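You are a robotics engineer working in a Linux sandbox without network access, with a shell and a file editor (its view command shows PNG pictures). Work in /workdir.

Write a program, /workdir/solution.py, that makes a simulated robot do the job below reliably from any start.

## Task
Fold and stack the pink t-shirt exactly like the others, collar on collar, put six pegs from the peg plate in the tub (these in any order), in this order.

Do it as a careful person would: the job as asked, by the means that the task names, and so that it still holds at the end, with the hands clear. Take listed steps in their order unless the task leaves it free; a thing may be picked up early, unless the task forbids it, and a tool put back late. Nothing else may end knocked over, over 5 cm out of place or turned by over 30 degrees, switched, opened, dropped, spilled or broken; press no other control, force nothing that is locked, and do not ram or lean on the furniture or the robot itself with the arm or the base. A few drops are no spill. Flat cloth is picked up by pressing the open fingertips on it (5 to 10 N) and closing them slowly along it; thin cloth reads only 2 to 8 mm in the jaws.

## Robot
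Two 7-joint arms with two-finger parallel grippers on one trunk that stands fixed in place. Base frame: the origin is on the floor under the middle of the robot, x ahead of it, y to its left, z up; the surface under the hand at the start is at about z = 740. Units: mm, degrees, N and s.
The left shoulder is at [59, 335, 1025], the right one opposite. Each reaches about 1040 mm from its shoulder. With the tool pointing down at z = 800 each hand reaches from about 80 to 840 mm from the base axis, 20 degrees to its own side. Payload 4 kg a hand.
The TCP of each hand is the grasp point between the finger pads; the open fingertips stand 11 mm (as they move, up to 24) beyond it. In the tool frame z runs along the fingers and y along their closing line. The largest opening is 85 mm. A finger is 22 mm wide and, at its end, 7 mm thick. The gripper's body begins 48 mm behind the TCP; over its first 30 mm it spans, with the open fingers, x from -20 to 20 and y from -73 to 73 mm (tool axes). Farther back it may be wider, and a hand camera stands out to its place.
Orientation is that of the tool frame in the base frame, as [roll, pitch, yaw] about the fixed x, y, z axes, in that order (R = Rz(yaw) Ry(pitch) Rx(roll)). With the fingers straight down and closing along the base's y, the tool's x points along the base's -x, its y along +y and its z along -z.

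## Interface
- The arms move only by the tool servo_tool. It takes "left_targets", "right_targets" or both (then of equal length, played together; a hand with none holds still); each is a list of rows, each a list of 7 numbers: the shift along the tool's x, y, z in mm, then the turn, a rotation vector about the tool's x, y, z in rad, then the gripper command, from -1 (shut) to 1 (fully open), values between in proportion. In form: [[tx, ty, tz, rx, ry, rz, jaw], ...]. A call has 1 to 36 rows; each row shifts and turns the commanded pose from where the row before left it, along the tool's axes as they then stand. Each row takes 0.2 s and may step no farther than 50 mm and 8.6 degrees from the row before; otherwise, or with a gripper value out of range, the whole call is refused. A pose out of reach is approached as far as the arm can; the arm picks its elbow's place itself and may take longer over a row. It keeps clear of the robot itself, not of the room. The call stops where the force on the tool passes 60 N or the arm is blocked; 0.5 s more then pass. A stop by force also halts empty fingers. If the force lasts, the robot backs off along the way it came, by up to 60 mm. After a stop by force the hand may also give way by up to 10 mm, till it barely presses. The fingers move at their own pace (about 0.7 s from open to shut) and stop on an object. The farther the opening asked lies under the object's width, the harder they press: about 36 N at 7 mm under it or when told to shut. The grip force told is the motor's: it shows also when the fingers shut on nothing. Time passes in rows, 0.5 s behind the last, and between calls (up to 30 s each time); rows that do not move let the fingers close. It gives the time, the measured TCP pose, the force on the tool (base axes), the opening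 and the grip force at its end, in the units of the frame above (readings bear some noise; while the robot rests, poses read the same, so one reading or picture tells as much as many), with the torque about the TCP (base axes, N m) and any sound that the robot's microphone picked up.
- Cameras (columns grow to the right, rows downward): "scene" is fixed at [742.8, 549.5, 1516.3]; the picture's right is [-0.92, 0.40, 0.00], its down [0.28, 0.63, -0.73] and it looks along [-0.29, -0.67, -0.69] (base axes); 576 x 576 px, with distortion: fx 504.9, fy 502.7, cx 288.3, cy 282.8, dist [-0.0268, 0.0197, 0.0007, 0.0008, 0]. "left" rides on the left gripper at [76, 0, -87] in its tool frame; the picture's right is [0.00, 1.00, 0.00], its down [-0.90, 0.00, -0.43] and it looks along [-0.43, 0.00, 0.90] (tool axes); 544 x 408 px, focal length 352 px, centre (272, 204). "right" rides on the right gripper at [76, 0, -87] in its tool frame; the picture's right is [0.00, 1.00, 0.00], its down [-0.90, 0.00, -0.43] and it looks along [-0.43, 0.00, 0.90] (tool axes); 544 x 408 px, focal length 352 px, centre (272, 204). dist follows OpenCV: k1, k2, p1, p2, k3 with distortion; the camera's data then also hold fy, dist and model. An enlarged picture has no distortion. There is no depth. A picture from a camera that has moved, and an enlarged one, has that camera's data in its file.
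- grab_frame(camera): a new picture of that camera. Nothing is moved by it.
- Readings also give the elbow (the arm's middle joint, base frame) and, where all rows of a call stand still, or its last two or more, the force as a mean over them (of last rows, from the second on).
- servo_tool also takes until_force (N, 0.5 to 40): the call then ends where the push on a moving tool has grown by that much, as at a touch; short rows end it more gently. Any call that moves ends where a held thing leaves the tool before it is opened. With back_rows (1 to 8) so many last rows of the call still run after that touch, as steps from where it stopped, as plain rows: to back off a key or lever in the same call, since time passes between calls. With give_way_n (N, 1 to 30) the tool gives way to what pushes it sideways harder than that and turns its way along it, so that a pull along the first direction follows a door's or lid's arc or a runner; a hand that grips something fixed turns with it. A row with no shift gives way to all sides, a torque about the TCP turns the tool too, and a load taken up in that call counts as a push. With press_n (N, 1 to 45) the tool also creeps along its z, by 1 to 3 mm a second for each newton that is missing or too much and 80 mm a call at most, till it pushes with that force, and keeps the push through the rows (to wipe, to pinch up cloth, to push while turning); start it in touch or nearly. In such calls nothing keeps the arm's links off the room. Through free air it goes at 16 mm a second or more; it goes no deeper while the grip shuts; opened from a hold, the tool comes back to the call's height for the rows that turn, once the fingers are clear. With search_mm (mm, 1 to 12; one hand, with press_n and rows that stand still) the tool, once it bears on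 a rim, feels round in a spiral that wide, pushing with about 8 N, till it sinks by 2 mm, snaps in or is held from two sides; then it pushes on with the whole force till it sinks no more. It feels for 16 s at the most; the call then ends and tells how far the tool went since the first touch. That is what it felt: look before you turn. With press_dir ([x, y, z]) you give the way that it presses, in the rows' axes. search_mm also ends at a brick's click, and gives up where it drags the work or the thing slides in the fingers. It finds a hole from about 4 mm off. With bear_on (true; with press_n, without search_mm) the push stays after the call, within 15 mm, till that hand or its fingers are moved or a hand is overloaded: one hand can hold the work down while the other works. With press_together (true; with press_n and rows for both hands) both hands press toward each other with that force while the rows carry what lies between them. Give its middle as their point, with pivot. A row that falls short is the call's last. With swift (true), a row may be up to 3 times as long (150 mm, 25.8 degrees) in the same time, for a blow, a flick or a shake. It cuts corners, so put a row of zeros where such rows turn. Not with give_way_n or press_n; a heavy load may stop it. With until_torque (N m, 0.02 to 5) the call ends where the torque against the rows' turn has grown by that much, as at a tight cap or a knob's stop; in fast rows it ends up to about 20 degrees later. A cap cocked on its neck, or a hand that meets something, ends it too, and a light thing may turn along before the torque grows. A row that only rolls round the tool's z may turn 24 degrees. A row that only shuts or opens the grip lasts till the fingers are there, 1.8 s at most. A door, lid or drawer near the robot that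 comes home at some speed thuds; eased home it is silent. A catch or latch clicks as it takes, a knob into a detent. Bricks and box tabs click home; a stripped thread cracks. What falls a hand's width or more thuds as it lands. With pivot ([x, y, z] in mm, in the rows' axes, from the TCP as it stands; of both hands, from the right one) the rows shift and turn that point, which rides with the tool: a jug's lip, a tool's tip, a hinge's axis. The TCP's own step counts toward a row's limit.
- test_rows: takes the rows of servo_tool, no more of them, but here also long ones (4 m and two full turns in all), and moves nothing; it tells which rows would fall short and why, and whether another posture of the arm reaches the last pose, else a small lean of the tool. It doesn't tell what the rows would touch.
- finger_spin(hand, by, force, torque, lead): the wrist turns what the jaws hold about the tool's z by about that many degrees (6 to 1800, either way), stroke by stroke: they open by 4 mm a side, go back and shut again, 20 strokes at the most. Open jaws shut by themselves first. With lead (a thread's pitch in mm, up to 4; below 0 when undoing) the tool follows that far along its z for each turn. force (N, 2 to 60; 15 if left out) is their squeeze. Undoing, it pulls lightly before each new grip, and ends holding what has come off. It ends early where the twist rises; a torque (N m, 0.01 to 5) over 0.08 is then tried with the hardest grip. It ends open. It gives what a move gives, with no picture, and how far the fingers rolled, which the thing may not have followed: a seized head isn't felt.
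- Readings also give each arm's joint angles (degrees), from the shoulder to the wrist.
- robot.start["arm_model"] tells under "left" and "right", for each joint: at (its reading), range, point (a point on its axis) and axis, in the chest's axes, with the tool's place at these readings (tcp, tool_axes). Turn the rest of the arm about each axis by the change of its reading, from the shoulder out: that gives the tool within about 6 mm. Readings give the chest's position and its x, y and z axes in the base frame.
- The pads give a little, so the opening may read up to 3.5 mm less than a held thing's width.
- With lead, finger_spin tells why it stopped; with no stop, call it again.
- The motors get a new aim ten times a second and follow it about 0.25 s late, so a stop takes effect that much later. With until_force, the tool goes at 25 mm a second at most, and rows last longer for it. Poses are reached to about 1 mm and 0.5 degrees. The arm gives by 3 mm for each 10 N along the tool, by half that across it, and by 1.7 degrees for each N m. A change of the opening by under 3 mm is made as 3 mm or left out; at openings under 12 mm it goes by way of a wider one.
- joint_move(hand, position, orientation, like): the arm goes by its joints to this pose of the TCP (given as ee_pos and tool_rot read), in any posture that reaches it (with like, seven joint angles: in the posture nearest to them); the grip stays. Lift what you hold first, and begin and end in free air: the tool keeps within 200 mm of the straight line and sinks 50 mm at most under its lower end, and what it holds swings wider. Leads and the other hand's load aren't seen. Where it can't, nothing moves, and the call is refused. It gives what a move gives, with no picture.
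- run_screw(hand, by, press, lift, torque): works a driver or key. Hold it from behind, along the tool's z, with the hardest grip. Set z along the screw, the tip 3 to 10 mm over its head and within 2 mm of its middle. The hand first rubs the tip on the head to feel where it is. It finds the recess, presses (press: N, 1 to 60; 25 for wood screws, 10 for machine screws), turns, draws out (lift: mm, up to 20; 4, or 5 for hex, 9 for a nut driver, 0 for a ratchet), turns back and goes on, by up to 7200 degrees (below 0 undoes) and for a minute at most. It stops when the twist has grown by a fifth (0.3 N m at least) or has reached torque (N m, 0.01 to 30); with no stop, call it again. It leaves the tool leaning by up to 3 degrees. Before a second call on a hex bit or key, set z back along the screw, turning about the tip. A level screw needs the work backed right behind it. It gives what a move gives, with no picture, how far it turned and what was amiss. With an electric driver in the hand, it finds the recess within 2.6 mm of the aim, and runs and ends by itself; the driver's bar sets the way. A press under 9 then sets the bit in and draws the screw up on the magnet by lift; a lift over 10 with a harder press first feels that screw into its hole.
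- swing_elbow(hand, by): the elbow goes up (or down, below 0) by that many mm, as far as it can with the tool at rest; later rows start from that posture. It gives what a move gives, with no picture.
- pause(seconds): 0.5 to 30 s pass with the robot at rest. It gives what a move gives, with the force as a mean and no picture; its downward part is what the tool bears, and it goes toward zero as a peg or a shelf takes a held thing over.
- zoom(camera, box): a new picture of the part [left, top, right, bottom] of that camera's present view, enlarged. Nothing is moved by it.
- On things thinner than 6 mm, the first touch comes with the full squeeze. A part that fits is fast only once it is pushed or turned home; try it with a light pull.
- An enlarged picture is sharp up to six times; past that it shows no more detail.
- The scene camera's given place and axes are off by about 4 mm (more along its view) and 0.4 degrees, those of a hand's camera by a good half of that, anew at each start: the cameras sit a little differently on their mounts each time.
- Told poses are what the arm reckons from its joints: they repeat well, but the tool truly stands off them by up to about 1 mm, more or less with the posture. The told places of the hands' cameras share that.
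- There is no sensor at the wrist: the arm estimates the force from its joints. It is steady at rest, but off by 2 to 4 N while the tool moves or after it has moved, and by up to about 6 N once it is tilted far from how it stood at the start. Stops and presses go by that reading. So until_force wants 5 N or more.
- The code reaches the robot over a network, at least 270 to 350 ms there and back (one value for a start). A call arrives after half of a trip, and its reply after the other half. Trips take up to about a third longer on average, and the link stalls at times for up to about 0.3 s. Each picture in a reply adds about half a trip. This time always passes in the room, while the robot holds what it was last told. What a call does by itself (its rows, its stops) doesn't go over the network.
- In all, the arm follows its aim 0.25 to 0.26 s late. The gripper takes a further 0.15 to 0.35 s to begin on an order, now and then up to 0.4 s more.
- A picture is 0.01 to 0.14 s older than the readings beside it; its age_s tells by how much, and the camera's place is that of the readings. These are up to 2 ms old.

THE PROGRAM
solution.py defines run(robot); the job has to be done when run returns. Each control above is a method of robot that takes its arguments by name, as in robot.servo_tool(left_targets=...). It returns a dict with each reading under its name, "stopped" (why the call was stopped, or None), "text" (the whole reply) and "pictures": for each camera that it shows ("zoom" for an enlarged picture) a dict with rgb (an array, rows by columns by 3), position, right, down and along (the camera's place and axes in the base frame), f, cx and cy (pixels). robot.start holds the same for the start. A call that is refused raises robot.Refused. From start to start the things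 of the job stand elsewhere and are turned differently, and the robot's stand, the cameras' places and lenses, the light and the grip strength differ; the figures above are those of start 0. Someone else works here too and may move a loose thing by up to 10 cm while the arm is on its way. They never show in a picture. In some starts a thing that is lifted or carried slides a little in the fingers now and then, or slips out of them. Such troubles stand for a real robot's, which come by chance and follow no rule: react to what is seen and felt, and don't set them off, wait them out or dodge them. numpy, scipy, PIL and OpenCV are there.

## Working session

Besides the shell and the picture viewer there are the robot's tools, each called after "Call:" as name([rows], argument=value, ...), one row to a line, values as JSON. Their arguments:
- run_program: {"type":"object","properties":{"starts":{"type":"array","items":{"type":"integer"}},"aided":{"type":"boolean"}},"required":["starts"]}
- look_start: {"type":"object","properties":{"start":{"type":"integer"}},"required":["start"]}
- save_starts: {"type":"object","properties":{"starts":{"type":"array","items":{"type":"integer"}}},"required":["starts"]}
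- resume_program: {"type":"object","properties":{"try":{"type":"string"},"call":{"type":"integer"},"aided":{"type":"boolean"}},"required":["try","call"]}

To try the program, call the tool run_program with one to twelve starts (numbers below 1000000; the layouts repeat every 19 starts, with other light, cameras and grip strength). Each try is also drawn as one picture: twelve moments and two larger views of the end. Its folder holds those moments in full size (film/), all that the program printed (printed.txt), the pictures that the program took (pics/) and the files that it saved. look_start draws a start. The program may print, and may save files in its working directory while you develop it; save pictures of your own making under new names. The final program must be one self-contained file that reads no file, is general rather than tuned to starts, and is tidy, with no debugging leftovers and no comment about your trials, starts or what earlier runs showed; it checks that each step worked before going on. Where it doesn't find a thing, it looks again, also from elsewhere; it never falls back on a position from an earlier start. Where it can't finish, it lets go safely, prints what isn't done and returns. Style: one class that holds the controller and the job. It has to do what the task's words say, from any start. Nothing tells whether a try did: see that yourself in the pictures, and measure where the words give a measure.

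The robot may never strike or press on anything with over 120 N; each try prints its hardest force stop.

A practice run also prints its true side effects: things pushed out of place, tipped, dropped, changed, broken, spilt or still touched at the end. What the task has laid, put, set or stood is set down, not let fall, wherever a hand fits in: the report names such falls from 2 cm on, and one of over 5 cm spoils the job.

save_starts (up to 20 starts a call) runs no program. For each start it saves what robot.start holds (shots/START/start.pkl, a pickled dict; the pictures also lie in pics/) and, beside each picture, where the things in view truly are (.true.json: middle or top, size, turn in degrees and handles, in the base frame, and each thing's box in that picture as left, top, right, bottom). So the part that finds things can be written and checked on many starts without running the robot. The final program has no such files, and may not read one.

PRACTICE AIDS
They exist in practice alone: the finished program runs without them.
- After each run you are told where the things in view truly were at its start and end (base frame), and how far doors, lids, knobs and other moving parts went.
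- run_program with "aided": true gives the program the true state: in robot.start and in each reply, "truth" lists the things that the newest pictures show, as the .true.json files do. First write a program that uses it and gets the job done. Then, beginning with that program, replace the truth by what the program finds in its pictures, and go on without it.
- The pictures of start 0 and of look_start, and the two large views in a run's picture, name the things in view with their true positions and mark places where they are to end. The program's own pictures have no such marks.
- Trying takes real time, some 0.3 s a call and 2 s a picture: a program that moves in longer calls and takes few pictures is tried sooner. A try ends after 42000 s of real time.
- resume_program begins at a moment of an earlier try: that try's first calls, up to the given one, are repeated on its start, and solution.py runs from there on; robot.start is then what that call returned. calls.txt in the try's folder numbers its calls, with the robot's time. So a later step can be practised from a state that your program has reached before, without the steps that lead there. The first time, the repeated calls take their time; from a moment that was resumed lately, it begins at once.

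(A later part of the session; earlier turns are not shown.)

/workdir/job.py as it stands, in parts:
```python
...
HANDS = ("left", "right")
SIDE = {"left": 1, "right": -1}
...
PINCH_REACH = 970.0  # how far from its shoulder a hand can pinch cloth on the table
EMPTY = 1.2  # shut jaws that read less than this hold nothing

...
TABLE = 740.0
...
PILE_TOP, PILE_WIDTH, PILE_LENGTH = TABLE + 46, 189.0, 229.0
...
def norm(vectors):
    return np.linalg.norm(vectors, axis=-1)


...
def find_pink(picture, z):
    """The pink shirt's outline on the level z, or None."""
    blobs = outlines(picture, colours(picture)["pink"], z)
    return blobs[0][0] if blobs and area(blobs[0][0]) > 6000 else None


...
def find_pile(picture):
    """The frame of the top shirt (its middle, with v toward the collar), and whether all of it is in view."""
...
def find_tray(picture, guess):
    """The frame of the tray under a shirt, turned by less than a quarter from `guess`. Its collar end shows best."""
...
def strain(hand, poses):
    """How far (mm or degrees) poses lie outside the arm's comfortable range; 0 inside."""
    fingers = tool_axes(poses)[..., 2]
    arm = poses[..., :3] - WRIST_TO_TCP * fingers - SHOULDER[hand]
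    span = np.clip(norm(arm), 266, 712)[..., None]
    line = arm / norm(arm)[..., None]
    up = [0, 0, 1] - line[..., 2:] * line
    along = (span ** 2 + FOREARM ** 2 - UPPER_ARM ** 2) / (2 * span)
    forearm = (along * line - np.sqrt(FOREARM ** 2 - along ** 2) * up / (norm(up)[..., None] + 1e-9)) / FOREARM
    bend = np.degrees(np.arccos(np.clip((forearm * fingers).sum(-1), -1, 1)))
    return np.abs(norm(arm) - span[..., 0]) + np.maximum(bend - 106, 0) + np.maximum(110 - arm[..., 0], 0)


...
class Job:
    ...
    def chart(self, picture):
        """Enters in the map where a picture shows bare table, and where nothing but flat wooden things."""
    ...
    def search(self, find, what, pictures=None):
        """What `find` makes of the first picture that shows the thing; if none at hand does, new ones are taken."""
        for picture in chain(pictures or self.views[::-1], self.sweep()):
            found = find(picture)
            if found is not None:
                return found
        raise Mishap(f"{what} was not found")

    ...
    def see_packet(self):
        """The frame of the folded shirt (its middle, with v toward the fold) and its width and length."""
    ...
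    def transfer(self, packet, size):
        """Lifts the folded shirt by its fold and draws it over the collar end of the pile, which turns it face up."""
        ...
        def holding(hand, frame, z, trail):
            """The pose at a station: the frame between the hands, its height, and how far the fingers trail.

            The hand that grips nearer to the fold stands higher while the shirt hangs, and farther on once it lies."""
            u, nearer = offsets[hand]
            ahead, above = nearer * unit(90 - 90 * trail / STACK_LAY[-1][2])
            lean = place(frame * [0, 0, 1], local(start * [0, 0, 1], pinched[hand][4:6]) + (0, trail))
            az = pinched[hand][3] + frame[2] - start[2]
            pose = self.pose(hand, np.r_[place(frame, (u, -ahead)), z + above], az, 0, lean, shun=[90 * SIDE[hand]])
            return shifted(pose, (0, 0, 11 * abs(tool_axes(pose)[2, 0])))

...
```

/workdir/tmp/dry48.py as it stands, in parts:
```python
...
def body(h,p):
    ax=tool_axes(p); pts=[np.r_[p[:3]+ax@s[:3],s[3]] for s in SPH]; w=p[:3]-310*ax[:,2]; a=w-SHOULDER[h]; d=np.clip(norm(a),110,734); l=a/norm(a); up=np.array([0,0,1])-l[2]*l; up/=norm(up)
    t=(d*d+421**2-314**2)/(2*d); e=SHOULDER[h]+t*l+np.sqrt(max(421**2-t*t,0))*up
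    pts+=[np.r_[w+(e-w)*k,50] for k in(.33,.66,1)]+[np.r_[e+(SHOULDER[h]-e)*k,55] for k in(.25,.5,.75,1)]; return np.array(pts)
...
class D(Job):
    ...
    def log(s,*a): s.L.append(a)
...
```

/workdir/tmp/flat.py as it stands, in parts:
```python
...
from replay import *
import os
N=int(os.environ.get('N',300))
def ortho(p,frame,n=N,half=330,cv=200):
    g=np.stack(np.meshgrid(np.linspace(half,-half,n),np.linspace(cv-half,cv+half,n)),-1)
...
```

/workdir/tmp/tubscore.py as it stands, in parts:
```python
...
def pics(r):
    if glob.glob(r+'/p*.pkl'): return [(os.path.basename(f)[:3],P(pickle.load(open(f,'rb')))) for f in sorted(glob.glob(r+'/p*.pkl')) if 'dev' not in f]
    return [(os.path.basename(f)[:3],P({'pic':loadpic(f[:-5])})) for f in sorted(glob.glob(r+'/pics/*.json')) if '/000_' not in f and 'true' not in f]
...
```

```bash
cd /workdir && for s in 1094 1013; do echo == $s; grep -B7 -A8 "^> transfer" runs/049_start$s/log.txt | cut -c1-230; done
```

```text
== 1094
152 2159 t404.8 se stack.lay_on_pi.see_packe.see_shirt.alone |l 431 260 1152 F -1 -2 -1 o85.2 J -23 -32 0 -10 |r 463 -550 1307 F 1 3 1 o85.2 J -43 -6 -14 33 
153 PIC p24_stack 
> packet [581 -510 198] [190 230] in frame [-87 8] [105 239]
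> touch {l[-72 13 -40] r[-72 0.00 -0.00]} 26
154 2163 t409.9 se stack.lay_on_pi.transfer.pinch_end.pinch |l 462 -460 846 F 0 -2 0 o46.0 J 48 -45 51 -9 |r 510 -603 846 F 0 1 1 o46.4 J -28 6 -5 -37 
155 2178 t413.3 se stack.lay_on_pi.transfer.pinch_end.pinch |l 461 -461 783 F -1 -4 2 o46.0 J 48 -42 52 -11 |r 509 -603 783 F -2 1 2 o46.4 J -28 5 -6 -36 
156 2354 t421.7 se stack.lay_on_pi.transfer.pinch_end.pinch |l 465 -461 771 F 2 -1 11 o6.4 J 49 -40 52 -12 |r 515 -603 771 F 3 1 17 o8.8 J -28 5 -6 -36 
> transfer [[68 98] [-68 96]] turn 3 stray -15
157 2401 t424.3 se stack.lay_on_pi.transfer |l 546 -430 994 F 0 -4 0 o6.0 J 43 -52 45 5 |r 594 -575 993 F 1 4 2 o8.0 J -22 6 -4 -44 
158 2449 t427.9 se stack.lay_on_pi.transfer |l 267 -534 1055 F -1 -5 0 o6.0 J 71 -40 55 -26 |r 316 -679 1055 F 0 2 1 o8.0 J -46 11 -3 -12  left hand ou:row 10 (row 10: the arm would meet the other arm; short by 6.0 mm and 0.0 degr
159 2486 t431.0 se stack.lay_on_pi.transfer |l 141 -582 1053 F 0 -4 1 o4.8 J 67 -54 42 -24 |r 187 -728 1054 F 1 2 1 o8.0 J -60 17 -5 9 
160 2519 t433.4 se stack.lay_on_pi.transfer |l 173 -570 989 F 0 -2 0 o4.8 J 69 -49 48 -28 |r 237 -708 981 F -2 2 2 o8.0 J -57 10 -4 0  left hand ou:row 4 (row 4: the arm would meet the other arm; short by 17.0 mm and 4.0 degrees)
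161 2572 t436.6 se stack.lay_on_pi.transfer |l 382 -504 822 F 0 -3 2 o4.8 J 45 -71 34 15 |r 439 -645 820 F 0 0 2 o8.0 J -18 15 14 -46 
> laid {l[-69 -13 -52] r[-69 -33 -13]}
162 2607 t439.5 se stack.lay_on_pi.transfer.leave_sta.let_go |l 400 -490 895 F 0 0 2 o23.6 J 43 -73 36 12 |r 462 -644 890 F 1 0 1 o24.0 J -17 16 14 -43 
163 2608 t440.7 se stack.lay_on_pi.see_stack.alone |l 399 -491 921 F 1 -3 2 o23.6 J 40 -74 35 12 |r 462 -644 920 F 1 -1 0 o24.0 J -17 16 14 -42 
== 1013
131 1691 t341.9 se stack.lay_on_pi.see_packe.see_shirt.alone |l 431 260 1151 F -1 0 1 o85.0 J 4 -9 4 -14 |r 554 -463 1306 F 1 1 -1 o85.0 J -30 -18 0 13 
132 PIC p21_stack 
> packet [688 -446 189] [195 228] in frame [-101 3] [95 235]
> touch {l[-81 7 -41] r[-81 0.00 -0.00]} 29
133 1695 t347.2 se stack.lay_on_pi.transfer.pinch_end.pinch |l 580 -372 846 F -1 0 -1 o45.8 J 37 -34 9 37 |r 608 -536 847 F 1 3 0 o46.5 J -20 2 -2 -59 
134 1727 t351.3 se stack.lay_on_pi.transfer.pinch_end.pinch |l 579 -372 784 F 0 1 1 o46.5 J 37 -34 9 40 |r 608 -536 785 F 0 4 0 o46.5 J -20 2 -2 -58 
135 1824 t355.1 se stack.lay_on_pi.transfer.pinch_end.pinch |l 583 -371 769 F -1 3 6 o7.7 J 36 -35 9 41 |r 612 -536 771 F 2 2 13 o8.0 J -20 2 -2 -58 
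> transfer [[76 95] [-74 95]] turn 2 stray -3
136 1886 t358.3 se stack.lay_on_pi.transfer |l 666 -352 992 F -1 -2 0 o6.6 J 30 -41 5 47 |r 694 -522 994 F 2 4 0 o7.3 J -16 4 -4 -62 
137 1967 t362.7 se stack.lay_on_pi.transfer |l 251 -490 1057 F -1 1 0 o6.6 J 70 -19 18 -6 |r 281 -653 1055 F 2 1 2 o7.3 J -48 10 -2 -21 
138 2048 t366.3 se stack.lay_on_pi.transfer |l 503 -439 822 F 0 -2 0 o6.6 J 34 -58 0 54 |r 540 -605 821 F -2 3 3 o6.6 J -18 11 9 -56 
> laid {l[-79 -10 -60] r[-79 -34 -7]}
139 2087 t369.2 se stack.lay_on_pi.transfer.leave_sta.let_go |l 521 -429 893 F 0 1 -1 o23.4 J 33 -59 3 48 |r 562 -608 892 F 0 1 2 o23.4 J -18 10 8 -54 
140 2088 t371.0 se stack.lay_on_pi.see_stack.alone |l 521 -429 920 F -1 2 0 o23.4 J 34 -58 3 47 |r 561 -607 920 F 1 2 1 o23.4 J -16 11 10 -55 
141 2092 t376.5 se stack.lay_on_pi.see_stack.alone |l 432 259 1152 F 1 0 0 o85.0 J -9 -21 2 -12 |r 364 -551 1114 F 2 1 0 o85.0 J -52 0 -21 58 
142 PIC p22_stack 
--
393 5243 t1081.1 jo stack.lay_on_pi.see_packe.see_shirt.alone.straighte.swing |r 554 -463 1307 F 2 2 -1 o85.0 J -14 11 -13 20 
394 PIC p51_stack 
> packet [696 -452 183] [186 221] in frame [-84 6] [102 228]
> touch {l[-87 3 -48] r[-87 0.00 -0.00]} 34
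395 5248 t1086.6 se stack.lay_on_pi.transfer.pinch_end.pinch |l 604 -367 847 F 0 2 0 o46.5 J 36 -22 -21 62 |r 608 -526 847 F 1 3 1 o46.5 J -7 24 -20 -53 
396 5258 t1090.0 se stack.lay_on_pi.transfer.pinch_end.pinch |l 603 -366 782 F 1 2 -1 o46.5 J 36 -24 -21 66 |r 608 -526 784 F 0 1 0 o46.5 J -8 23 -22 -52 
397 5377 t1099.1 se stack.lay_on_pi.transfer.pinch_end.pinch |l 602 -366 764 F -2 1 6 o4.9 J 36 -25 -21 68 |r 612 -527 771 F 2 3 15 o8.8 J -8 22 -22 -51 
> transfer [[72 92] [-69 92]] turn 18 stray 4
398 5409 t1101.8 se stack.lay_on_pi.transfer |l 686 -360 990 F 0 -1 0 o4.5 J 34 -21 -22 66 |r 695 -522 994 F 2 2 -1 o8.0 J -11 24 -20 -62 
399 5457 t1106.2 se stack.lay_on_pi.transfer |l 263 -559 1051 F 1 1 0 o4.5 J 81 9 -6 -7 |r 304 -714 1055 F -1 2 0 o8.0 J -38 29 -10 -2  left hand ou:row 14 (row 14: the arm would meet the other arm; short by 14.0 mm and 2.0 degree
400 5485 t1108.7 se stack.lay_on_pi.transfer |l 262 -559 1048 F 2 1 -1 o4.5 J 81 9 -6 -7 |r 302 -715 1027 F 1 3 1 o8.0 J -48 14 -6 -6  left hand ou:row 1 (row 1: the arm would meet the other arm; short by 24.0 mm and 1.0 degrees)
401 5501 t1110.1 se stack.lay_on_pi.transfer |l 251 -563 1014 F 1 -1 0 o4.5 J 82 10 -6 -8 |r 302 -714 1000 F 0 2 0 o8.0 J -48 14 -6 -6  left hand ou:row 2 (row 2: the arm would meet the other arm; short by 16.0 mm and 1.0 degrees)
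402 5561 t1114.4 se stack.lay_on_pi.transfer |l 484 -468 821 F 1 2 0 o4.5 J 42 -37 -22 48 |r 545 -615 820 F 0 0 2 o7.7 J -13 19 7 -45 
> laid {l[-69 -7 -57] r[-69 -33 -13]}
403 5583 t1117.2 se stack.lay_on_pi.transfer.leave_sta.let_go |l 502 -454 893 F 2 2 -1 o24.5 J 40 -34 -21 42 |r 567 -613 892 F -1 1 2 o23.4 J -14 19 6 -43 
404 5584 t1118.3 se stack.lay_on_pi.see_stack.alone |l 501 -454 919 F 0 0 -1 o24.5 J 38 -38 -23 46 |r 567 -612 920 F -1 2 -1 o23.4 J -11 20 9 -44 
--
704 8974 t1979.4 se stack.lay_on_pi.see_packe.see_shirt.alone |l 427 261 1154 F 0 -1 2 o85.0 J 20 4 7 -17 |r 554 -462 1307 F 1 1 0 o85.0 J -14 10 -12 20 
705 PIC p86_stack 
> packet [698 -478 179] [180 225] in frame [-98 -3] [85 225]
> touch {l[-81 9 -53] r[-91 -0.00 -0.00]} 44
706 8978 t1984.8 se stack.lay_on_pi.transfer.pinch_end.pinch |l 606 -386 846 F 0 0 2 o45.8 J 33 -34 -11 58 |r 602 -544 848 F 0 2 0 o45.8 J -9 24 -20 -55 
707 8987 t1988.1 se stack.lay_on_pi.transfer.pinch_end.pinch |l 606 -385 781 F 0 1 0 o45.8 J 33 -37 -11 63 |r 602 -543 784 F 0 1 1 o45.8 J -10 23 -22 -54 
708 9098 t1997.2 se stack.lay_on_pi.transfer.pinch_end.pinch |l 604 -385 763 F -2 0 8 o3.8 J 33 -39 -11 65 |r 606 -545 771 F 2 2 13 o7.7 J -10 22 -23 -53 
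> transfer [[69 95] [-66 95]] turn 0.95 stray 5
709 9125 t1999.6 se stack.lay_on_pi.transfer |l 691 -383 988 F 0 0 -1 o3.5 J 32 -36 -10 60 |r 690 -544 995 F 1 2 -2 o7.3 J -13 24 -21 -64 
710 9159 t2004.0 se stack.lay_on_pi.transfer |l 252 -408 1051 F -1 0 -1 o3.5 J 71 -4 -10 14 |r 252 -564 1055 F 0 2 0 o7.3 J -16 35 1 -39 
711 9209 t2008.5 se stack.lay_on_pi.transfer |l 511 -397 817 F 1 2 0 o3.5 J 29 -58 -7 60 |r 515 -557 820 F -2 1 4 o6.6 J -10 28 -9 -59 
> laid {l[-80 -17 -61] r[-90 -35 -0.21]}
712 9231 t2011.3 se stack.lay_on_pi.transfer.leave_sta.let_go |l 532 -391 888 F 0 0 -1 o23.4 J 27 -59 -9 60 |r 536 -563 892 F -1 1 0 o24.1 J -9 29 -7 -60 
713 9231 t2012.5 se stack.lay_on_pi.see_stack.alone |l 531 -390 917 F 0 0 0 o23.4 J 27 -59 -9 58 |r 536 -563 920 F 0 1 2 o24.1 J -7 30 -4 -60 
714 9235 t2018.2 se stack.lay_on_pi.see_stack.alone |l 429 260 1154 F -1 1 2 o85.0 J -5 -18 3 -14 |r 350 -492 1114 F 0 1 -1 o84.7 J -17 22 -12 43 
715 PIC p87_stack 
```

```bash
cd /workdir && head -5 runs/047_start1018/calls.txt; grep -c "other arm" runs/047*/calls.txt; grep -H "other arm" runs/0{19,20,25,28,39,41,49}*/log.txt | sed -E 's/runs\/(0..)_start([0-9]+)\/log.txt: *([0-9]+) +[0-9]+ t *[0-9.]+ se /\1 \2 /' | awk '{print $1,$2,$2%19,$3}' | uniq -c | head -70; cat tmp/dry48.py; cat fake.py | head -90
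```

```text
1 6.6 s joint_move
2 13.8 s joint_move
3 14.2 s grab_frame
4 14.8 s grab_frame
5 16.3 s servo_tool
runs/047_start1000/calls.txt:0
runs/047_start1009/calls.txt:0
runs/047_start1015/calls.txt:0
runs/047_start1018/calls.txt:0
runs/047_start1026/calls.txt:0
runs/047_start1041/calls.txt:0
runs/047_start1051/calls.txt:0
runs/047_start1054/calls.txt:0
runs/047_start1071/calls.txt:0
runs/047_start401/calls.txt:0
runs/047_start406/calls.txt:0
runs/047_start429/calls.txt:0
      1 019 220 11 turn_over.lay_with_.let_go
      9 019 220 11 see_shirt.alone
      3 025 277 11 stack.transfer
      1 028 305 1 fold_in_h.pinch_end.pinch
      9 028 305 1 fold_in_h
      1 028 305 1 do_pegs.see_tub.alone
      2 039 401 2 bring_out.lay_anew.spread.pinch
      1 039 401 2 bring_out.lay_anew.release.let_go
      6 039 401 2 bring_out.lay_anew.spread.pinch
      1 039 401 2 bring_out.lay_anew.release.let_go
      2 039 401 2 bring_out.lay_anew.spread.pinch
      1 039 424 6 bring_out.lay_anew.spread.pinch
      2 041 401 2 lay_anew.untangle.spread.pinch
      1 041 401 2 lay_anew.release.let_go
      1 041 413 14 lay_anew.untangle.spread.pinch
      1 041 429 11 lay_anew.untangle.spread.pinch
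      9 041 448 11 lay_anew.turn_over.pinch
      3 049 1013 6 stack.lay_on_pi.transfer
      9 049 1018 11 lay_anew.turn_over.pinch
      2 049 1094 11 stack.lay_on_pi.transfer
      1 049 1094 11 lay_anew.see_shirt.alone
import sys,pickle,importlib; sys.path.insert(0,'/workdir'); sys.path.insert(0,'/workdir/tmp')
import numpy as np
M=importlib.import_module(sys.argv[1]); globals().update({k:v for k,v in M.__dict__.items() if not k.startswith('__')})
DX=[0,-50,-50,0,-100,0,100,-50,0,-50,-100,0,-50,-50,0,50,-50,50,0]
SPH=np.array([(0,0,10,15),(0,0,-30,28),(0,0,-80,40),(0,0,-140,45),(0,0,-220,48),(0,0,-310,55),(80,0,-90,28)],float)
def body(h,p):
    ax=tool_axes(p); pts=[np.r_[p[:3]+ax@s[:3],s[3]] for s in SPH]; w=p[:3]-310*ax[:,2]; a=w-SHOULDER[h]; d=np.clip(norm(a),110,734); l=a/norm(a); up=np.array([0,0,1])-l[2]*l; up/=norm(up)
    t=(d*d+421**2-314**2)/(2*d); e=SHOULDER[h]+t*l+np.sqrt(max(421**2-t*t,0))*up
    pts+=[np.r_[w+(e-w)*k,50] for k in(.33,.66,1)]+[np.r_[e+(SHOULDER[h]-e)*k,55] for k in(.25,.5,.75,1)]; return np.array(pts)
class Rb:
    Refused=KeyError; start=pickle.load(open('/workdir/shots/0/start.pkl','rb'))
class D(Job):
    def __init__(s):
        s.L=[]; Job.__init__(s,Rb); s.now=dict(s.now); s.worst=[999,0,0]
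        for h in HANDS: s.now[h+'_opening']=4.; s.now[h+'_contact_force']=[0,0,0]
    def log(s,*a): s.L.append(a)
    def move(s,routes,step=48.,resumes=8,**o):
        routes={h:r if isinstance(r,list) else [r] for h,r in routes.items()}
        for i in range(max(map(len,routes.values()))):
            for h,r in routes.items(): g=r[min(i,len(r)-1)]; s.aim[h]=np.array(g[0] if isinstance(g,tuple) else g)
            A,B=(body(h,s.aim[h]) for h in HANDS); w=s.worst
            w[0]=min(w[0],(norm(A[:,None,:3]-B[None,:,:3])-A[:,None,3]-B[None,:,3]).min()); w[1]=max(w[1],*(strain(h,s.aim[h]) for h in HANDS)); w[2]=max(w[2],*(norm(s.aim[h][4:6]) for h in HANDS))
        return True
S=dict(pickle.load(open('tmp/surveys.pkl','rb'))); F={f['name']:f for f in pickle.load(open('tmp/folds.pkl','rb'))}
for g in pickle.load(open('tmp/gaps.pkl','rb')):
    n=g['name']; L=int(n[4:])%19
    if sys.argv[2:] and L not in map(int,sys.argv[2:]): continue
    j=D()
    for p in S[n]: j.chart(p)
    j.plan_spread(); j.tray=g['home'].copy(); j.ring=g['ring']; j.frame=F[n]['seq'][-1][2]
    way=j.plan_tray(g['packet'],g['size']); cost=j.tray_grip(way)[0]; goal=way[-1]
    legs=[]
    if cost>=70:
        for w in way: legs.append(j.tray_grip([w])[0]); j.tray=w
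    j.tray=goal; j.pile=np.r_[place(goal,(5,-6)),goal[2]]
    gap=(np.abs(local(g['packet'],place(goal,TRAY)))-g['size']/2).max(-1).min(); fr=275+DX[L]
    j.transfer(g['packet'],g['size']); t=[l for l in j.L if l[0]=='touch'][0]; tr=[l for l in j.L if l[0]=='transfer'][0]
    print(n.ljust(11),'L%2d'%L,goal.round(),'gap %3.0f jut %3.0f centre %3.0f'%(gap,fr-place(goal,TRAY)[:,0].min(),goal[0]-fr),'plan %3.0f grip %3.0f'%(j.L[0][1][0],cost),np.round(legs),'pinch %3.0f'%t[2],'inset',(g['size'][1]/2-16-tr[1][:,1]).round(),'arms %.0f strain %.0f lean %.0f'%tuple(j.worst),('stray %.0f'%tr[-1] if len(tr)>4 else ''),flush=True)
# dry run against canned pictures of a survey run: catches exceptions, shows plans and routes
import sys,os,pickle,glob,numpy as np,cv2
sys.path.insert(0,'/workdir')
from scipy.spatial.transform import Rotation as Ro
from job import *
from dev import OFF
class Fake:
    class Refused(Exception): pass
    def __init__(s,start):
        s.start=pickle.load(open(f'/workdir/shots/{start%19}/start.pkl','rb')); s.st={k:v for k,v in s.start.items() if k!='pictures'}; s.st['stopped']=None; s.off=np.array(OFF[start%19]); s.k=0
        r=glob.glob(f'/workdir/runs/0[01][09]_start{start%19}')[0]; s.P={os.path.basename(f)[1:-4]:pickle.load(open(f,'rb'))['pic'] for f in glob.glob(r+'/p*.pkl')}
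        s.cloth=[pickle.load(open(f,'rb'))['pic'] for f in sorted(glob.glob('/workdir/runs/008_start19/p0[0-6]*.pkl'))+['/workdir/runs/008_start171/p06f.pkl']*9]
    def servo_tool(s,**k):
        for h in HANDS:
            rows=k.get(h+'_targets')
            if not rows: continue
            assert len(rows)<=36
            R=Ro.from_euler('xyz',s.st[h+'_tool_rot'],degrees=True); p=np.array(s.st[h+'_ee_pos'],float); m=3 if k.get('swift') else 1; n=len(rows)
            for r in rows:
                assert np.isfinite(r).all() and np.linalg.norm(r[:3])<=50*m and np.degrees(np.linalg.norm(r[3:6]))<=8.6*m,r
                p=p+R.apply(r[:3]); R=R*Ro.from_rotvec(r[3:6]); z=R.apply([0,0,1]); d=norm(p-310*z-SHOULDER[h])
                if not 250<d<730: s.bad=max(getattr(s,'bad',0),abs(d-490)-240); print('  STRAIN',h,p.round(),round(d),__import__("solution").stage())
            s.st[h+'_ee_pos']=list(p); s.st[h+'_tool_rot']=list(R.as_euler('xyz',degrees=True)); s.st[h+'_opening']=max(8,42.5*(r[6]+1))
        s.st['time_s']+=.2*n+.8; return dict(s.st)
    def joint_move(s,hand,position,orientation,like):
        s.st[hand+'_ee_pos']=position; s.st[hand+'_tool_rot']=orientation; s.st[hand+'_joint angles']=like; s.st['time_s']+=7; return dict(s.st)
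    def zoom(s,camera,box): return dict(s.st,pictures={'zoom':s.P['02s']})
    def pause(s,seconds): return dict(s.st)
    def grab_frame(s,camera):
        import solution; st=solution.stage(); d=sys._getframe(1).f_locals['s'].d
        if 'see_shirt' in st or st==['stack']:
            p=dict(s.cloth[s.k]); s.k+=1; p['position']=np.array(p['position'])+np.r_[d.plan[:2]-[720,-335],0]
        elif 'see_pile' in st: p=s.P['04pile'] if 'sweep' not in st else s.P['03s']
        elif st[0]=='draw_out_heap': p=s.P['00s' if s.off[1]>=100 else '01s']
        elif st[0]=='survey': p=s.P[('00s' if camera=='left' else '01s') if d.plan is None else '05patch']
        else: p=s.P['06pegs']
        return dict(s.st,pictures={camera:p})
if __name__=='__main__':
    import solution
    for st in map(int,sys.argv[1:]):
        os.makedirs(f'/tmp/fake_start{st}',exist_ok=True); os.chdir(f'/tmp/fake_start{st}'); os.system('rm -f *'); f=Fake(st); solution.run(f); print(st,round(f.st['time_s']))
```

```bash
cd /workdir && cat > tmp/tr49.py <<'E'
"""collect the state before every transfer of run 049 -> tmp/tr49.pkl"""
import sys,glob,pickle,re; sys.path.insert(0,'/workdir')
from job import *
out=[]
for r in sorted(glob.glob('runs/049_start*')):
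    s=int(r.split('start')[1]); L=open(r+'/log.txt').read().split('\n'); k=0; pics=[]
    for i,l in enumerate(L):
        m=re.search(r'PIC (\S+)',l)
        if m: pics.append(m[1])
        if l.startswith('> tray plans'): homepic=pics[-2]
        if l.startswith('> transfer'):
            d=pickle.load(open(f'{r}/{pics[-1]}.pkl','rb')); hp=pickle.load(open(f'{r}/{homepic}.pkl','rb'))['pic']; tp=pickle.load(open(f'{r}/{pics[-2]}.pkl','rb'))['pic']
            cut=sum('other arm' in x for x in L[i:i+7]); col=[x for x in L[i:] if x.startswith('> collar') or x.startswith('> NEAT')][0]
            survey=[pickle.load(open(f,'rb'))['pic'] for f in sorted(glob.glob(r+'/p*survey.pkl'))]
            hpile=find_pile(hp)[0]; home=find_tray(hp,hpile)
            out.append(dict(name=f'{s}#{k}',L=s%19,survey=survey,pic=d['pic'],pile=d['pile'],frame=d['frame'],plan=d['plan'],home=home,hpile=hpile,tray=find_tray(tp,d['pile']),cut=cut,col=col)); k+=1
pickle.dump(out,open('tmp/tr49.pkl','wb')); print(len(out))
E
python3 tmp/tr49.py && cat > tmp/dry49.py <<'E'
import sys,pickle,importlib; sys.path.insert(0,'/workdir')
src=open('tmp/dry48.py').read(); exec(src[:src.index('S=dict(')])
class E(D):
    def see_shirt(s): pass
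    def move(s,routes,step=48.,resumes=8,**o):
        routes={h:r if isinstance(r,list) else [r] for h,r in routes.items()}
        for i in range(max(map(len,routes.values()))):
            D.move(s,{h:r[min(i,len(r)-1)] for h,r in routes.items()})
            A,B=(body(h,s.aim[h]) for h in HANDS); G=norm(A[:,None,:3]-B[None,:,:3])-A[:,None,3]-B[None,:,3]
            s.tr.append((G[3:,7:].min(),np.unravel_index(G[3:,7:].argmin(),G[3:,7:].shape),s.aim['left'].round()))
        return True
for g in pickle.load(open('tmp/tr49.pkl','rb')):
    j=E(); j.tr=[]
    for p in g['survey']: j.chart(p)
    j.plan,j.frame,j.pile,j.tray=g['plan'],g['frame'],g['pile'],g['tray']; j.ring=find_pink(g['pic'],TABLE+6)
    j.transfer(*j.see_packet())
    print(g['name'],'L',g['L'],j.tray.round(),'cut',g['cut'],g['col'],'|',' '.join('%3.0f'%t[0] for t in j.tr[-19:-4]),*min(j.tr,key=lambda t:t[0])[1:])
E
python3 tmp/dry49.py job
```

```text
15
1011#0 L 4 [ 394. -443. -160.] cut 0 > collar -0.70 tab 7 | 221 218 192 183 182 177 167 151  85  21  23  46 155 153 146 (np.int64(2), np.int64(3)) [ 208. -421. 1061.  -68.    7.  -28.    0.]
1011#1 L 4 [ 392. -447. -160.] cut 0 > NEAT False 2 | 218 219 191 182 180 175 166 143  71  31  31  35 151 154 147 (np.int64(2), np.int64(3)) [ 205. -430. 1059.  -67.    4.  -28.    0.]
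1011#2 L 4 [ 394. -445. -160.] cut 0 > collar 6 tab 4 | 220 219 191 182 181 175 166 145  76  13  16  38 151 153 145 (np.int64(2), np.int64(3)) [ 214. -438. 1060.  -67.    8.  -28.    0.]
1013#0 L 6 [ 425. -553. -170.] cut 0 > collar 3 tab 8 | 216 204 183 173 165 164 159 146  93  36  40  83 172 162 152 (np.int64(1), np.int64(4)) [ 247. -489. 1057.  -79.    8.  -41.    0.]
1013#1 L 6 [ 429. -588. -160.] cut 3 > collar -32 tab 13 | 226 207 184 185 172 166 156 114  49   4  -3  13 149 157 142 (np.int64(2), np.int64(4)) [ 246. -565. 1000.  -69.   14.  -49.    0.]
1013#2 L 6 [ 412. -492. -180.] cut 0 > collar 9 tab 12 | 232 215 193 176 183 182 184 183 134  73  77 127 197 176 177 (np.int64(0), np.int64(5)) [ 247. -408. 1054.  -80.   10.  -53.    0.]
1018#0 L 11 [ 351. -557. -171.] cut 0 > collar -4 tab 3 | 217 199 176 157 159 150 114  62  20   4   7  23 131 172 165 (np.int64(1), np.int64(4)) [ 1.760e+02 -4.950e+02  1.056e+03 -6.900e+01  1.000e+00 -4.500e+01
  0.000e+00]
1021#0 L 14 [ 419. -513. -170.] cut 0 > collar -7 tab 2 | 161 161 145 178 160 146 130 138  61  54  50  90 172 152 146 (np.int64(2), np.int64(4)) [ 240. -451. 1001.  -78.    3.  -28.    0.]
1041#0 L 15 [ 468. -436. -170.] cut 0 > collar -4 tab 5 | 167 168 179 171 176 158 152 134 109  99  96 110 148 139 137 (np.int64(2), np.int64(1)) [ 291. -388. 1002.  -79.    3.  -20.    0.]
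1047#0 L 2 [ 383. -581. -171.] cut 0 > collar 12 tab 3 | 142 137 148 145 160 141 104  69  68   2  16  33 128 157 153 (np.int64(1), np.int64(4)) [ 205. -515. 1057.  -79.    7.  -40.    0.]
1047#1 L 2 [ 394. -532. -180.] cut 0 > collar 9 tab 3 | 188 183 178 169 167 156 143 148 112  64  61  79 171 162 162 (np.int64(1), np.int64(4)) [ 229. -449. 1007.  -89.    0.  -28.    0.]
1048#0 L 3 [ 393. -544. -181.] cut 0 > collar 0.03 tab 1.01 | 146 144 172 167 161 155 142 108  71  37  12  99 176 162 155 (np.int64(2), np.int64(4)) [ 225. -465. 1000.  -89.    8.  -28.    0.]
1051#0 L 6 [ 432. -552. -170.] cut 0 > collar -2 tab 3 | 201 179 154 144 148 148 145 140  97  45  42  85 166 150 147 (np.int64(2), np.int64(4)) [ 256. -497. 1005.  -79.    8.  -41.    0.]
1065#0 L 1 [ 396. -541. -181.] cut 0 > collar 7 tab 4 | 182 176 171 169 160 150 137 142  89  63  60  78 165 160 159 (np.int64(2), np.int64(4)) [ 229. -454. 1005.  -89.    0.  -28.    0.]
1094#0 L 11 [ 319. -624. -160.] cut 2 > collar -35 tab 9 | 197 190 156 149 134 108  62  -7  10   6  10  -3  74 164 159 (np.int64(2), np.int64(4)) [ 260. -536. 1056.  -70.   19.  -43.    0.]
```

```bash
cd /workdir && python3 - <<'E'
s=open('job.py').read()
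s=s.replace("pinched[hand][4:6]) + (0, trail))","pinched[hand][4:6]) + (0, max(trail, EXTRA[hand] * (z > PILE_TOP + 50 and norm(frame[:2] - start[:2]) > 100))))")
s=s.replace("EMPTY = 1.2","import os\nEXTRA=eval(os.environ['EX'])\nEMPTY = 1.2")
open('tmp/jx.py','w').write(s)
E
for ex in "dict(left=15,right=0)" "dict(left=15,right=15)" "dict(left=25,right=25)"; do echo $ex; EX=$ex python3 tmp/dry49.py jx | cut -c1-130 | sed 's/(np.*//' | grep -E "1011#2|1013#1|1018|1047#0|1048|1094|1041"; done
```

```text
dict(left=15,right=0)
1011#2 L 4 [ 394. -445. -160.] cut 0 > collar 6 tab 4 | 220 219 191 182 181 193 184 172 123  66  62 107 151 153 145 
1013#1 L 6 [ 429. -588. -160.] cut 3 > collar -32 tab 13 | 226 207 184 185 172 166 175 172 107  44  42  88 149 157 142 
1018#0 L 11 [ 351. -557. -171.] cut 0 > collar -4 tab 3 | 217 199 176 157 159 150 170 118  62  17  16  50 131 172 165 
1041#0 L 15 [ 468. -436. -170.] cut 0 > collar -4 tab 5 | 167 168 179 171 176 185 184 184 168 147 132 174 148 139 137 
1047#0 L 2 [ 383. -581. -171.] cut 0 > collar 12 tab 3 | 142 137 148 145 160 141 166 148 112  44  47  92 128 157 153 
1048#0 L 3 [ 393. -544. -181.] cut 0 > collar 0.03 tab 1.01 | 146 144 172 167 161 155 186 179 143 101  98 115 176 162 155 
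1094#0 L 11 [ 319. -624. -160.] cut 2 > collar -35 tab 9 | 197 190 156 149 134 108 124  70   1  -4   1  10  74 164 159 
dict(left=15,right=15)
1011#2 L 4 [ 394. -445. -160.] cut 0 > collar 6 tab 4 | 220 219 191 182 181 151 146 140 106  51  50  91 151 153 145 
1013#1 L 6 [ 429. -588. -160.] cut 3 > collar -32 tab 13 | 226 207 184 185 172 166 138 143  84  25  26  68 149 157 142 
1018#0 L 11 [ 351. -557. -171.] cut 0 > collar -4 tab 3 | 217 199 176 157 159 150 137  95  45   6  10  41 131 172 165 
1041#0 L 15 [ 468. -436. -170.] cut 0 > collar -4 tab 5 | 167 168 179 171 176 143 144 146 139 116 108 141 148 139 137 
1047#0 L 2 [ 383. -581. -171.] cut 0 > collar 12 tab 3 | 142 137 148 145 160 141 137 120  91  27  32  72 128 157 153 
1048#0 L 3 [ 393. -544. -181.] cut 0 > collar 0.03 tab 1.01 | 146 144 172 167 161 155 151 149 116  85  85  93 176 162 155 
1094#0 L 11 [ 319. -624. -160.] cut 2 > collar -35 tab 9 | 197 190 156 149 134 108 100  50 -14 -14  -5  -3  74 164 159 
dict(left=25,right=25)
1011#2 L 4 [ 394. -445. -160.] cut 0 > collar 6 tab 4 | 220 219 191 182 181 134 132 130 112  67  66 109 152 153 145 
1013#1 L 6 [ 429. -588. -160.] cut 3 > collar -32 tab 13 | 226 207 184 185 172 166 148 119 104  46  56  93 158 157 142 
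1018#0 L 11 [ 351. -557. -171.] cut 0 > collar -4 tab 3 | 217 199 176 157 159 150 134 106  66  18  23  67 153 172 165 
1041#0 L 15 [ 468. -436. -170.] cut 0 > collar -4 tab 5 | 167 168 179 171 176 144 135 130 133 136 138 138 152 139 137 
1047#0 L 2 [ 383. -581. -171.] cut 0 > collar 12 tab 3 | 142 137 148 145 160 141 127 114  87  50  39  77 155 157 153 
1048#0 L 3 [ 393. -544. -181.] cut 0 > collar 0.03 tab 1.01 | 146 144 172 167 161 155 138 140 124  71 100 117 165 162 155 
1094#0 L 11 [ 319. -624. -160.] cut 2 > collar -35 tab 9 | 197 190 156 149 134 108 100  70  22 -16 -10  23 101 164 159 
```

```bash
cd /workdir && python3 - <<'E'
s=open('job.py').read()
s=s.replace(" + np.maximum(110 - arm[..., 0], 0)"," + np.maximum(110 - arm[..., 0], 0) + np.maximum(EXTRA - norm(arm[..., :2] + (0, 670 * SIDE[hand])), 0)")
s=s.replace("EMPTY = 1.2","import os\nEXTRA=eval(os.environ['EX'])\nEMPTY = 1.2")
open('tmp/jx.py','w').write(s)
s=open('tmp/dry49.py').read()
s=s.replace("*min(j.tr,key=lambda t:t[0])[1:])","'|',' '.join('%d,%d'%tuple(t[2][4:6]) for t in j.tr[-13:-4]))")
open('tmp/dry49.py','w').write(s)
E
for ex in 0 175 200; do echo $ex; EX=$ex python3 tmp/dry49.py jx | sed -E 's/cut.*tab [0-9.]+//' | grep -E "1011#2|1013#1|1018|1047#0|1048|1094|1041"; done
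```

```text
0
1011#2 L 4 [ 394. -445. -160.]  | 220 219 191 182 181 175 166 145  76  13  16  38 151 153 145 | 8,-29 9,-28 11,-28 8,-28 8,-28 12,-28 -4,-34 -17,-40 -21,-41
1013#1 L 6 [ 429. -588. -160.]  | 226 207 184 185 172 166 156 114  49   4  -3  13 149 157 142 | 10,-47 13,-46 15,-46 14,-53 14,-49 18,-45 2,-51 -11,-60 -7,-57
1018#0 L 11 [ 351. -557. -171.]  | 217 199 176 157 159 150 114  62  20   4   7  23 131 172 165 | 16,-45 16,-45 13,-45 1,-45 1,-45 9,-45 1,-48 -13,-51 -17,-52
1041#0 L 15 [ 468. -436. -170.]  | 167 168 179 171 176 158 152 134 109  99  96 110 148 139 137 | 1,-20 2,-20 6,-20 3,-24 3,-20 3,-20 -6,-27 -11,-38 -11,-43
1047#0 L 2 [ 383. -581. -171.]  | 142 137 148 145 160 141 104  69  68   2  16  33 128 157 153 | 10,-24 11,-28 3,-36 7,-40 3,-40 7,-36 -2,-39 -11,-50 -3,-50
1048#0 L 3 [ 393. -544. -181.]  | 146 144 172 167 161 155 142 108  71  37  12  99 176 162 155 | 5,-24 8,-24 8,-28 4,-32 8,-28 0,-32 -9,-40 -7,-44 -3,-48
1094#0 L 11 [ 319. -624. -160.]  | 197 190 156 149 134 108  62  -7  10   6  10  -3  74 164 159 | 14,-44 19,-43 3,-51 -9,-55 -9,-51 3,-47 0,-45 -13,-50 -13,-52
175
1011#2 L 4 [ 394. -445. -160.]  | 220 219 191 182 181 175 166 145  76  59  57  57 151 153 145 | 8,-29 9,-28 11,-28 0,-36 0,-36 8,-28 -4,-34 -17,-40 -21,-41
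1013#1 L 6 [ 429. -588. -160.]  | 226 207 184 185 172 166 156 114  49  49  58  42 149 157 142 | 10,-47 13,-46 15,-46 2,-53 2,-53 14,-49 2,-51 -11,-60 -7,-57
1018#0 L 11 [ 351. -557. -171.]  | 217 199 176 157 159 150 114  62  54  35  36  45 131 172 165 | 16,-45 16,-45 5,-49 -7,-53 -7,-53 5,-53 1,-48 -13,-51 -17,-52
1041#0 L 15 [ 468. -436. -170.]  | 167 168 179 171 176 158 152 134 109  99  96 110 148 139 137 | 1,-20 2,-20 6,-20 3,-24 3,-20 3,-20 -6,-27 -11,-38 -11,-43
1047#0 L 2 [ 383. -581. -171.]  | 142 137 148 145 160 141 104  69  68  49  55  61 128 157 153 | 10,-24 11,-28 3,-36 -5,-44 -5,-40 3,-40 -2,-39 -11,-50 -3,-50
1048#0 L 3 [ 393. -544. -181.]  | 146 144 172 167 161 155 142 108  71  59  77  99 176 162 155 | 5,-24 8,-24 8,-28 0,-36 -4,-32 0,-32 -9,-40 -7,-44 -3,-48
1094#0 L 11 [ 319. -624. -160.]  | 197 190 156 149 134 108  62  46  54  46  47  48  74 164 159 | 14,-44 7,-47 -9,-51 -21,-59 -21,-55 -9,-51 0,-45 -13,-50 -13,-52
200
1011#2 L 4 [ 394. -445. -160.]  | 220 219 191 182 181 175 166 145  92  74  68  86 151 153 145 | 8,-29 9,-28 7,-28 -4,-40 -4,-40 4,-32 -4,-34 -17,-40 -21,-41
1013#1 L 6 [ 429. -588. -160.]  | 226 207 184 185 172 166 156 114  70  67  75  76 149 157 142 | 10,-47 13,-46 11,-50 -2,-57 -2,-53 6,-49 2,-51 -11,-60 -7,-57
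1018#0 L 11 [ 351. -557. -171.]  | 217 199 176 157 159 150 114  76  74  61  60  70 131 172 165 | 16,-45 12,-45 1,-53 -15,-45 -15,-45 -3,-49 1,-48 -13,-51 -17,-52
1041#0 L 15 [ 468. -436. -170.]  | 167 168 179 171 176 158 152 134 109  99  96 110 148 139 137 | 1,-20 2,-20 6,-20 3,-24 3,-20 3,-20 -6,-27 -11,-38 -11,-43
1047#0 L 2 [ 383. -581. -171.]  | 142 137 148 145 160 141 104 119  86  66  85  80 128 157 153 | 10,-24 3,-32 -1,-40 -9,-48 -13,-44 -1,-40 -2,-39 -11,-50 -3,-50
1048#0 L 3 [ 393. -544. -181.]  | 146 144 172 167 161 155 142 108 116  91  90  99 176 162 155 | 5,-24 8,-24 0,-32 -8,-36 -8,-32 0,-32 -9,-40 -7,-44 -3,-48
1094#0 L 11 [ 319. -624. -160.]  | 197 190 156 149 134 108  62  64  72  71  73  78  74 164 159 | 14,-44 3,-51 -13,-55 -29,-59 -29,-59 -17,-51 0,-45 -13,-50 -13,-52
```

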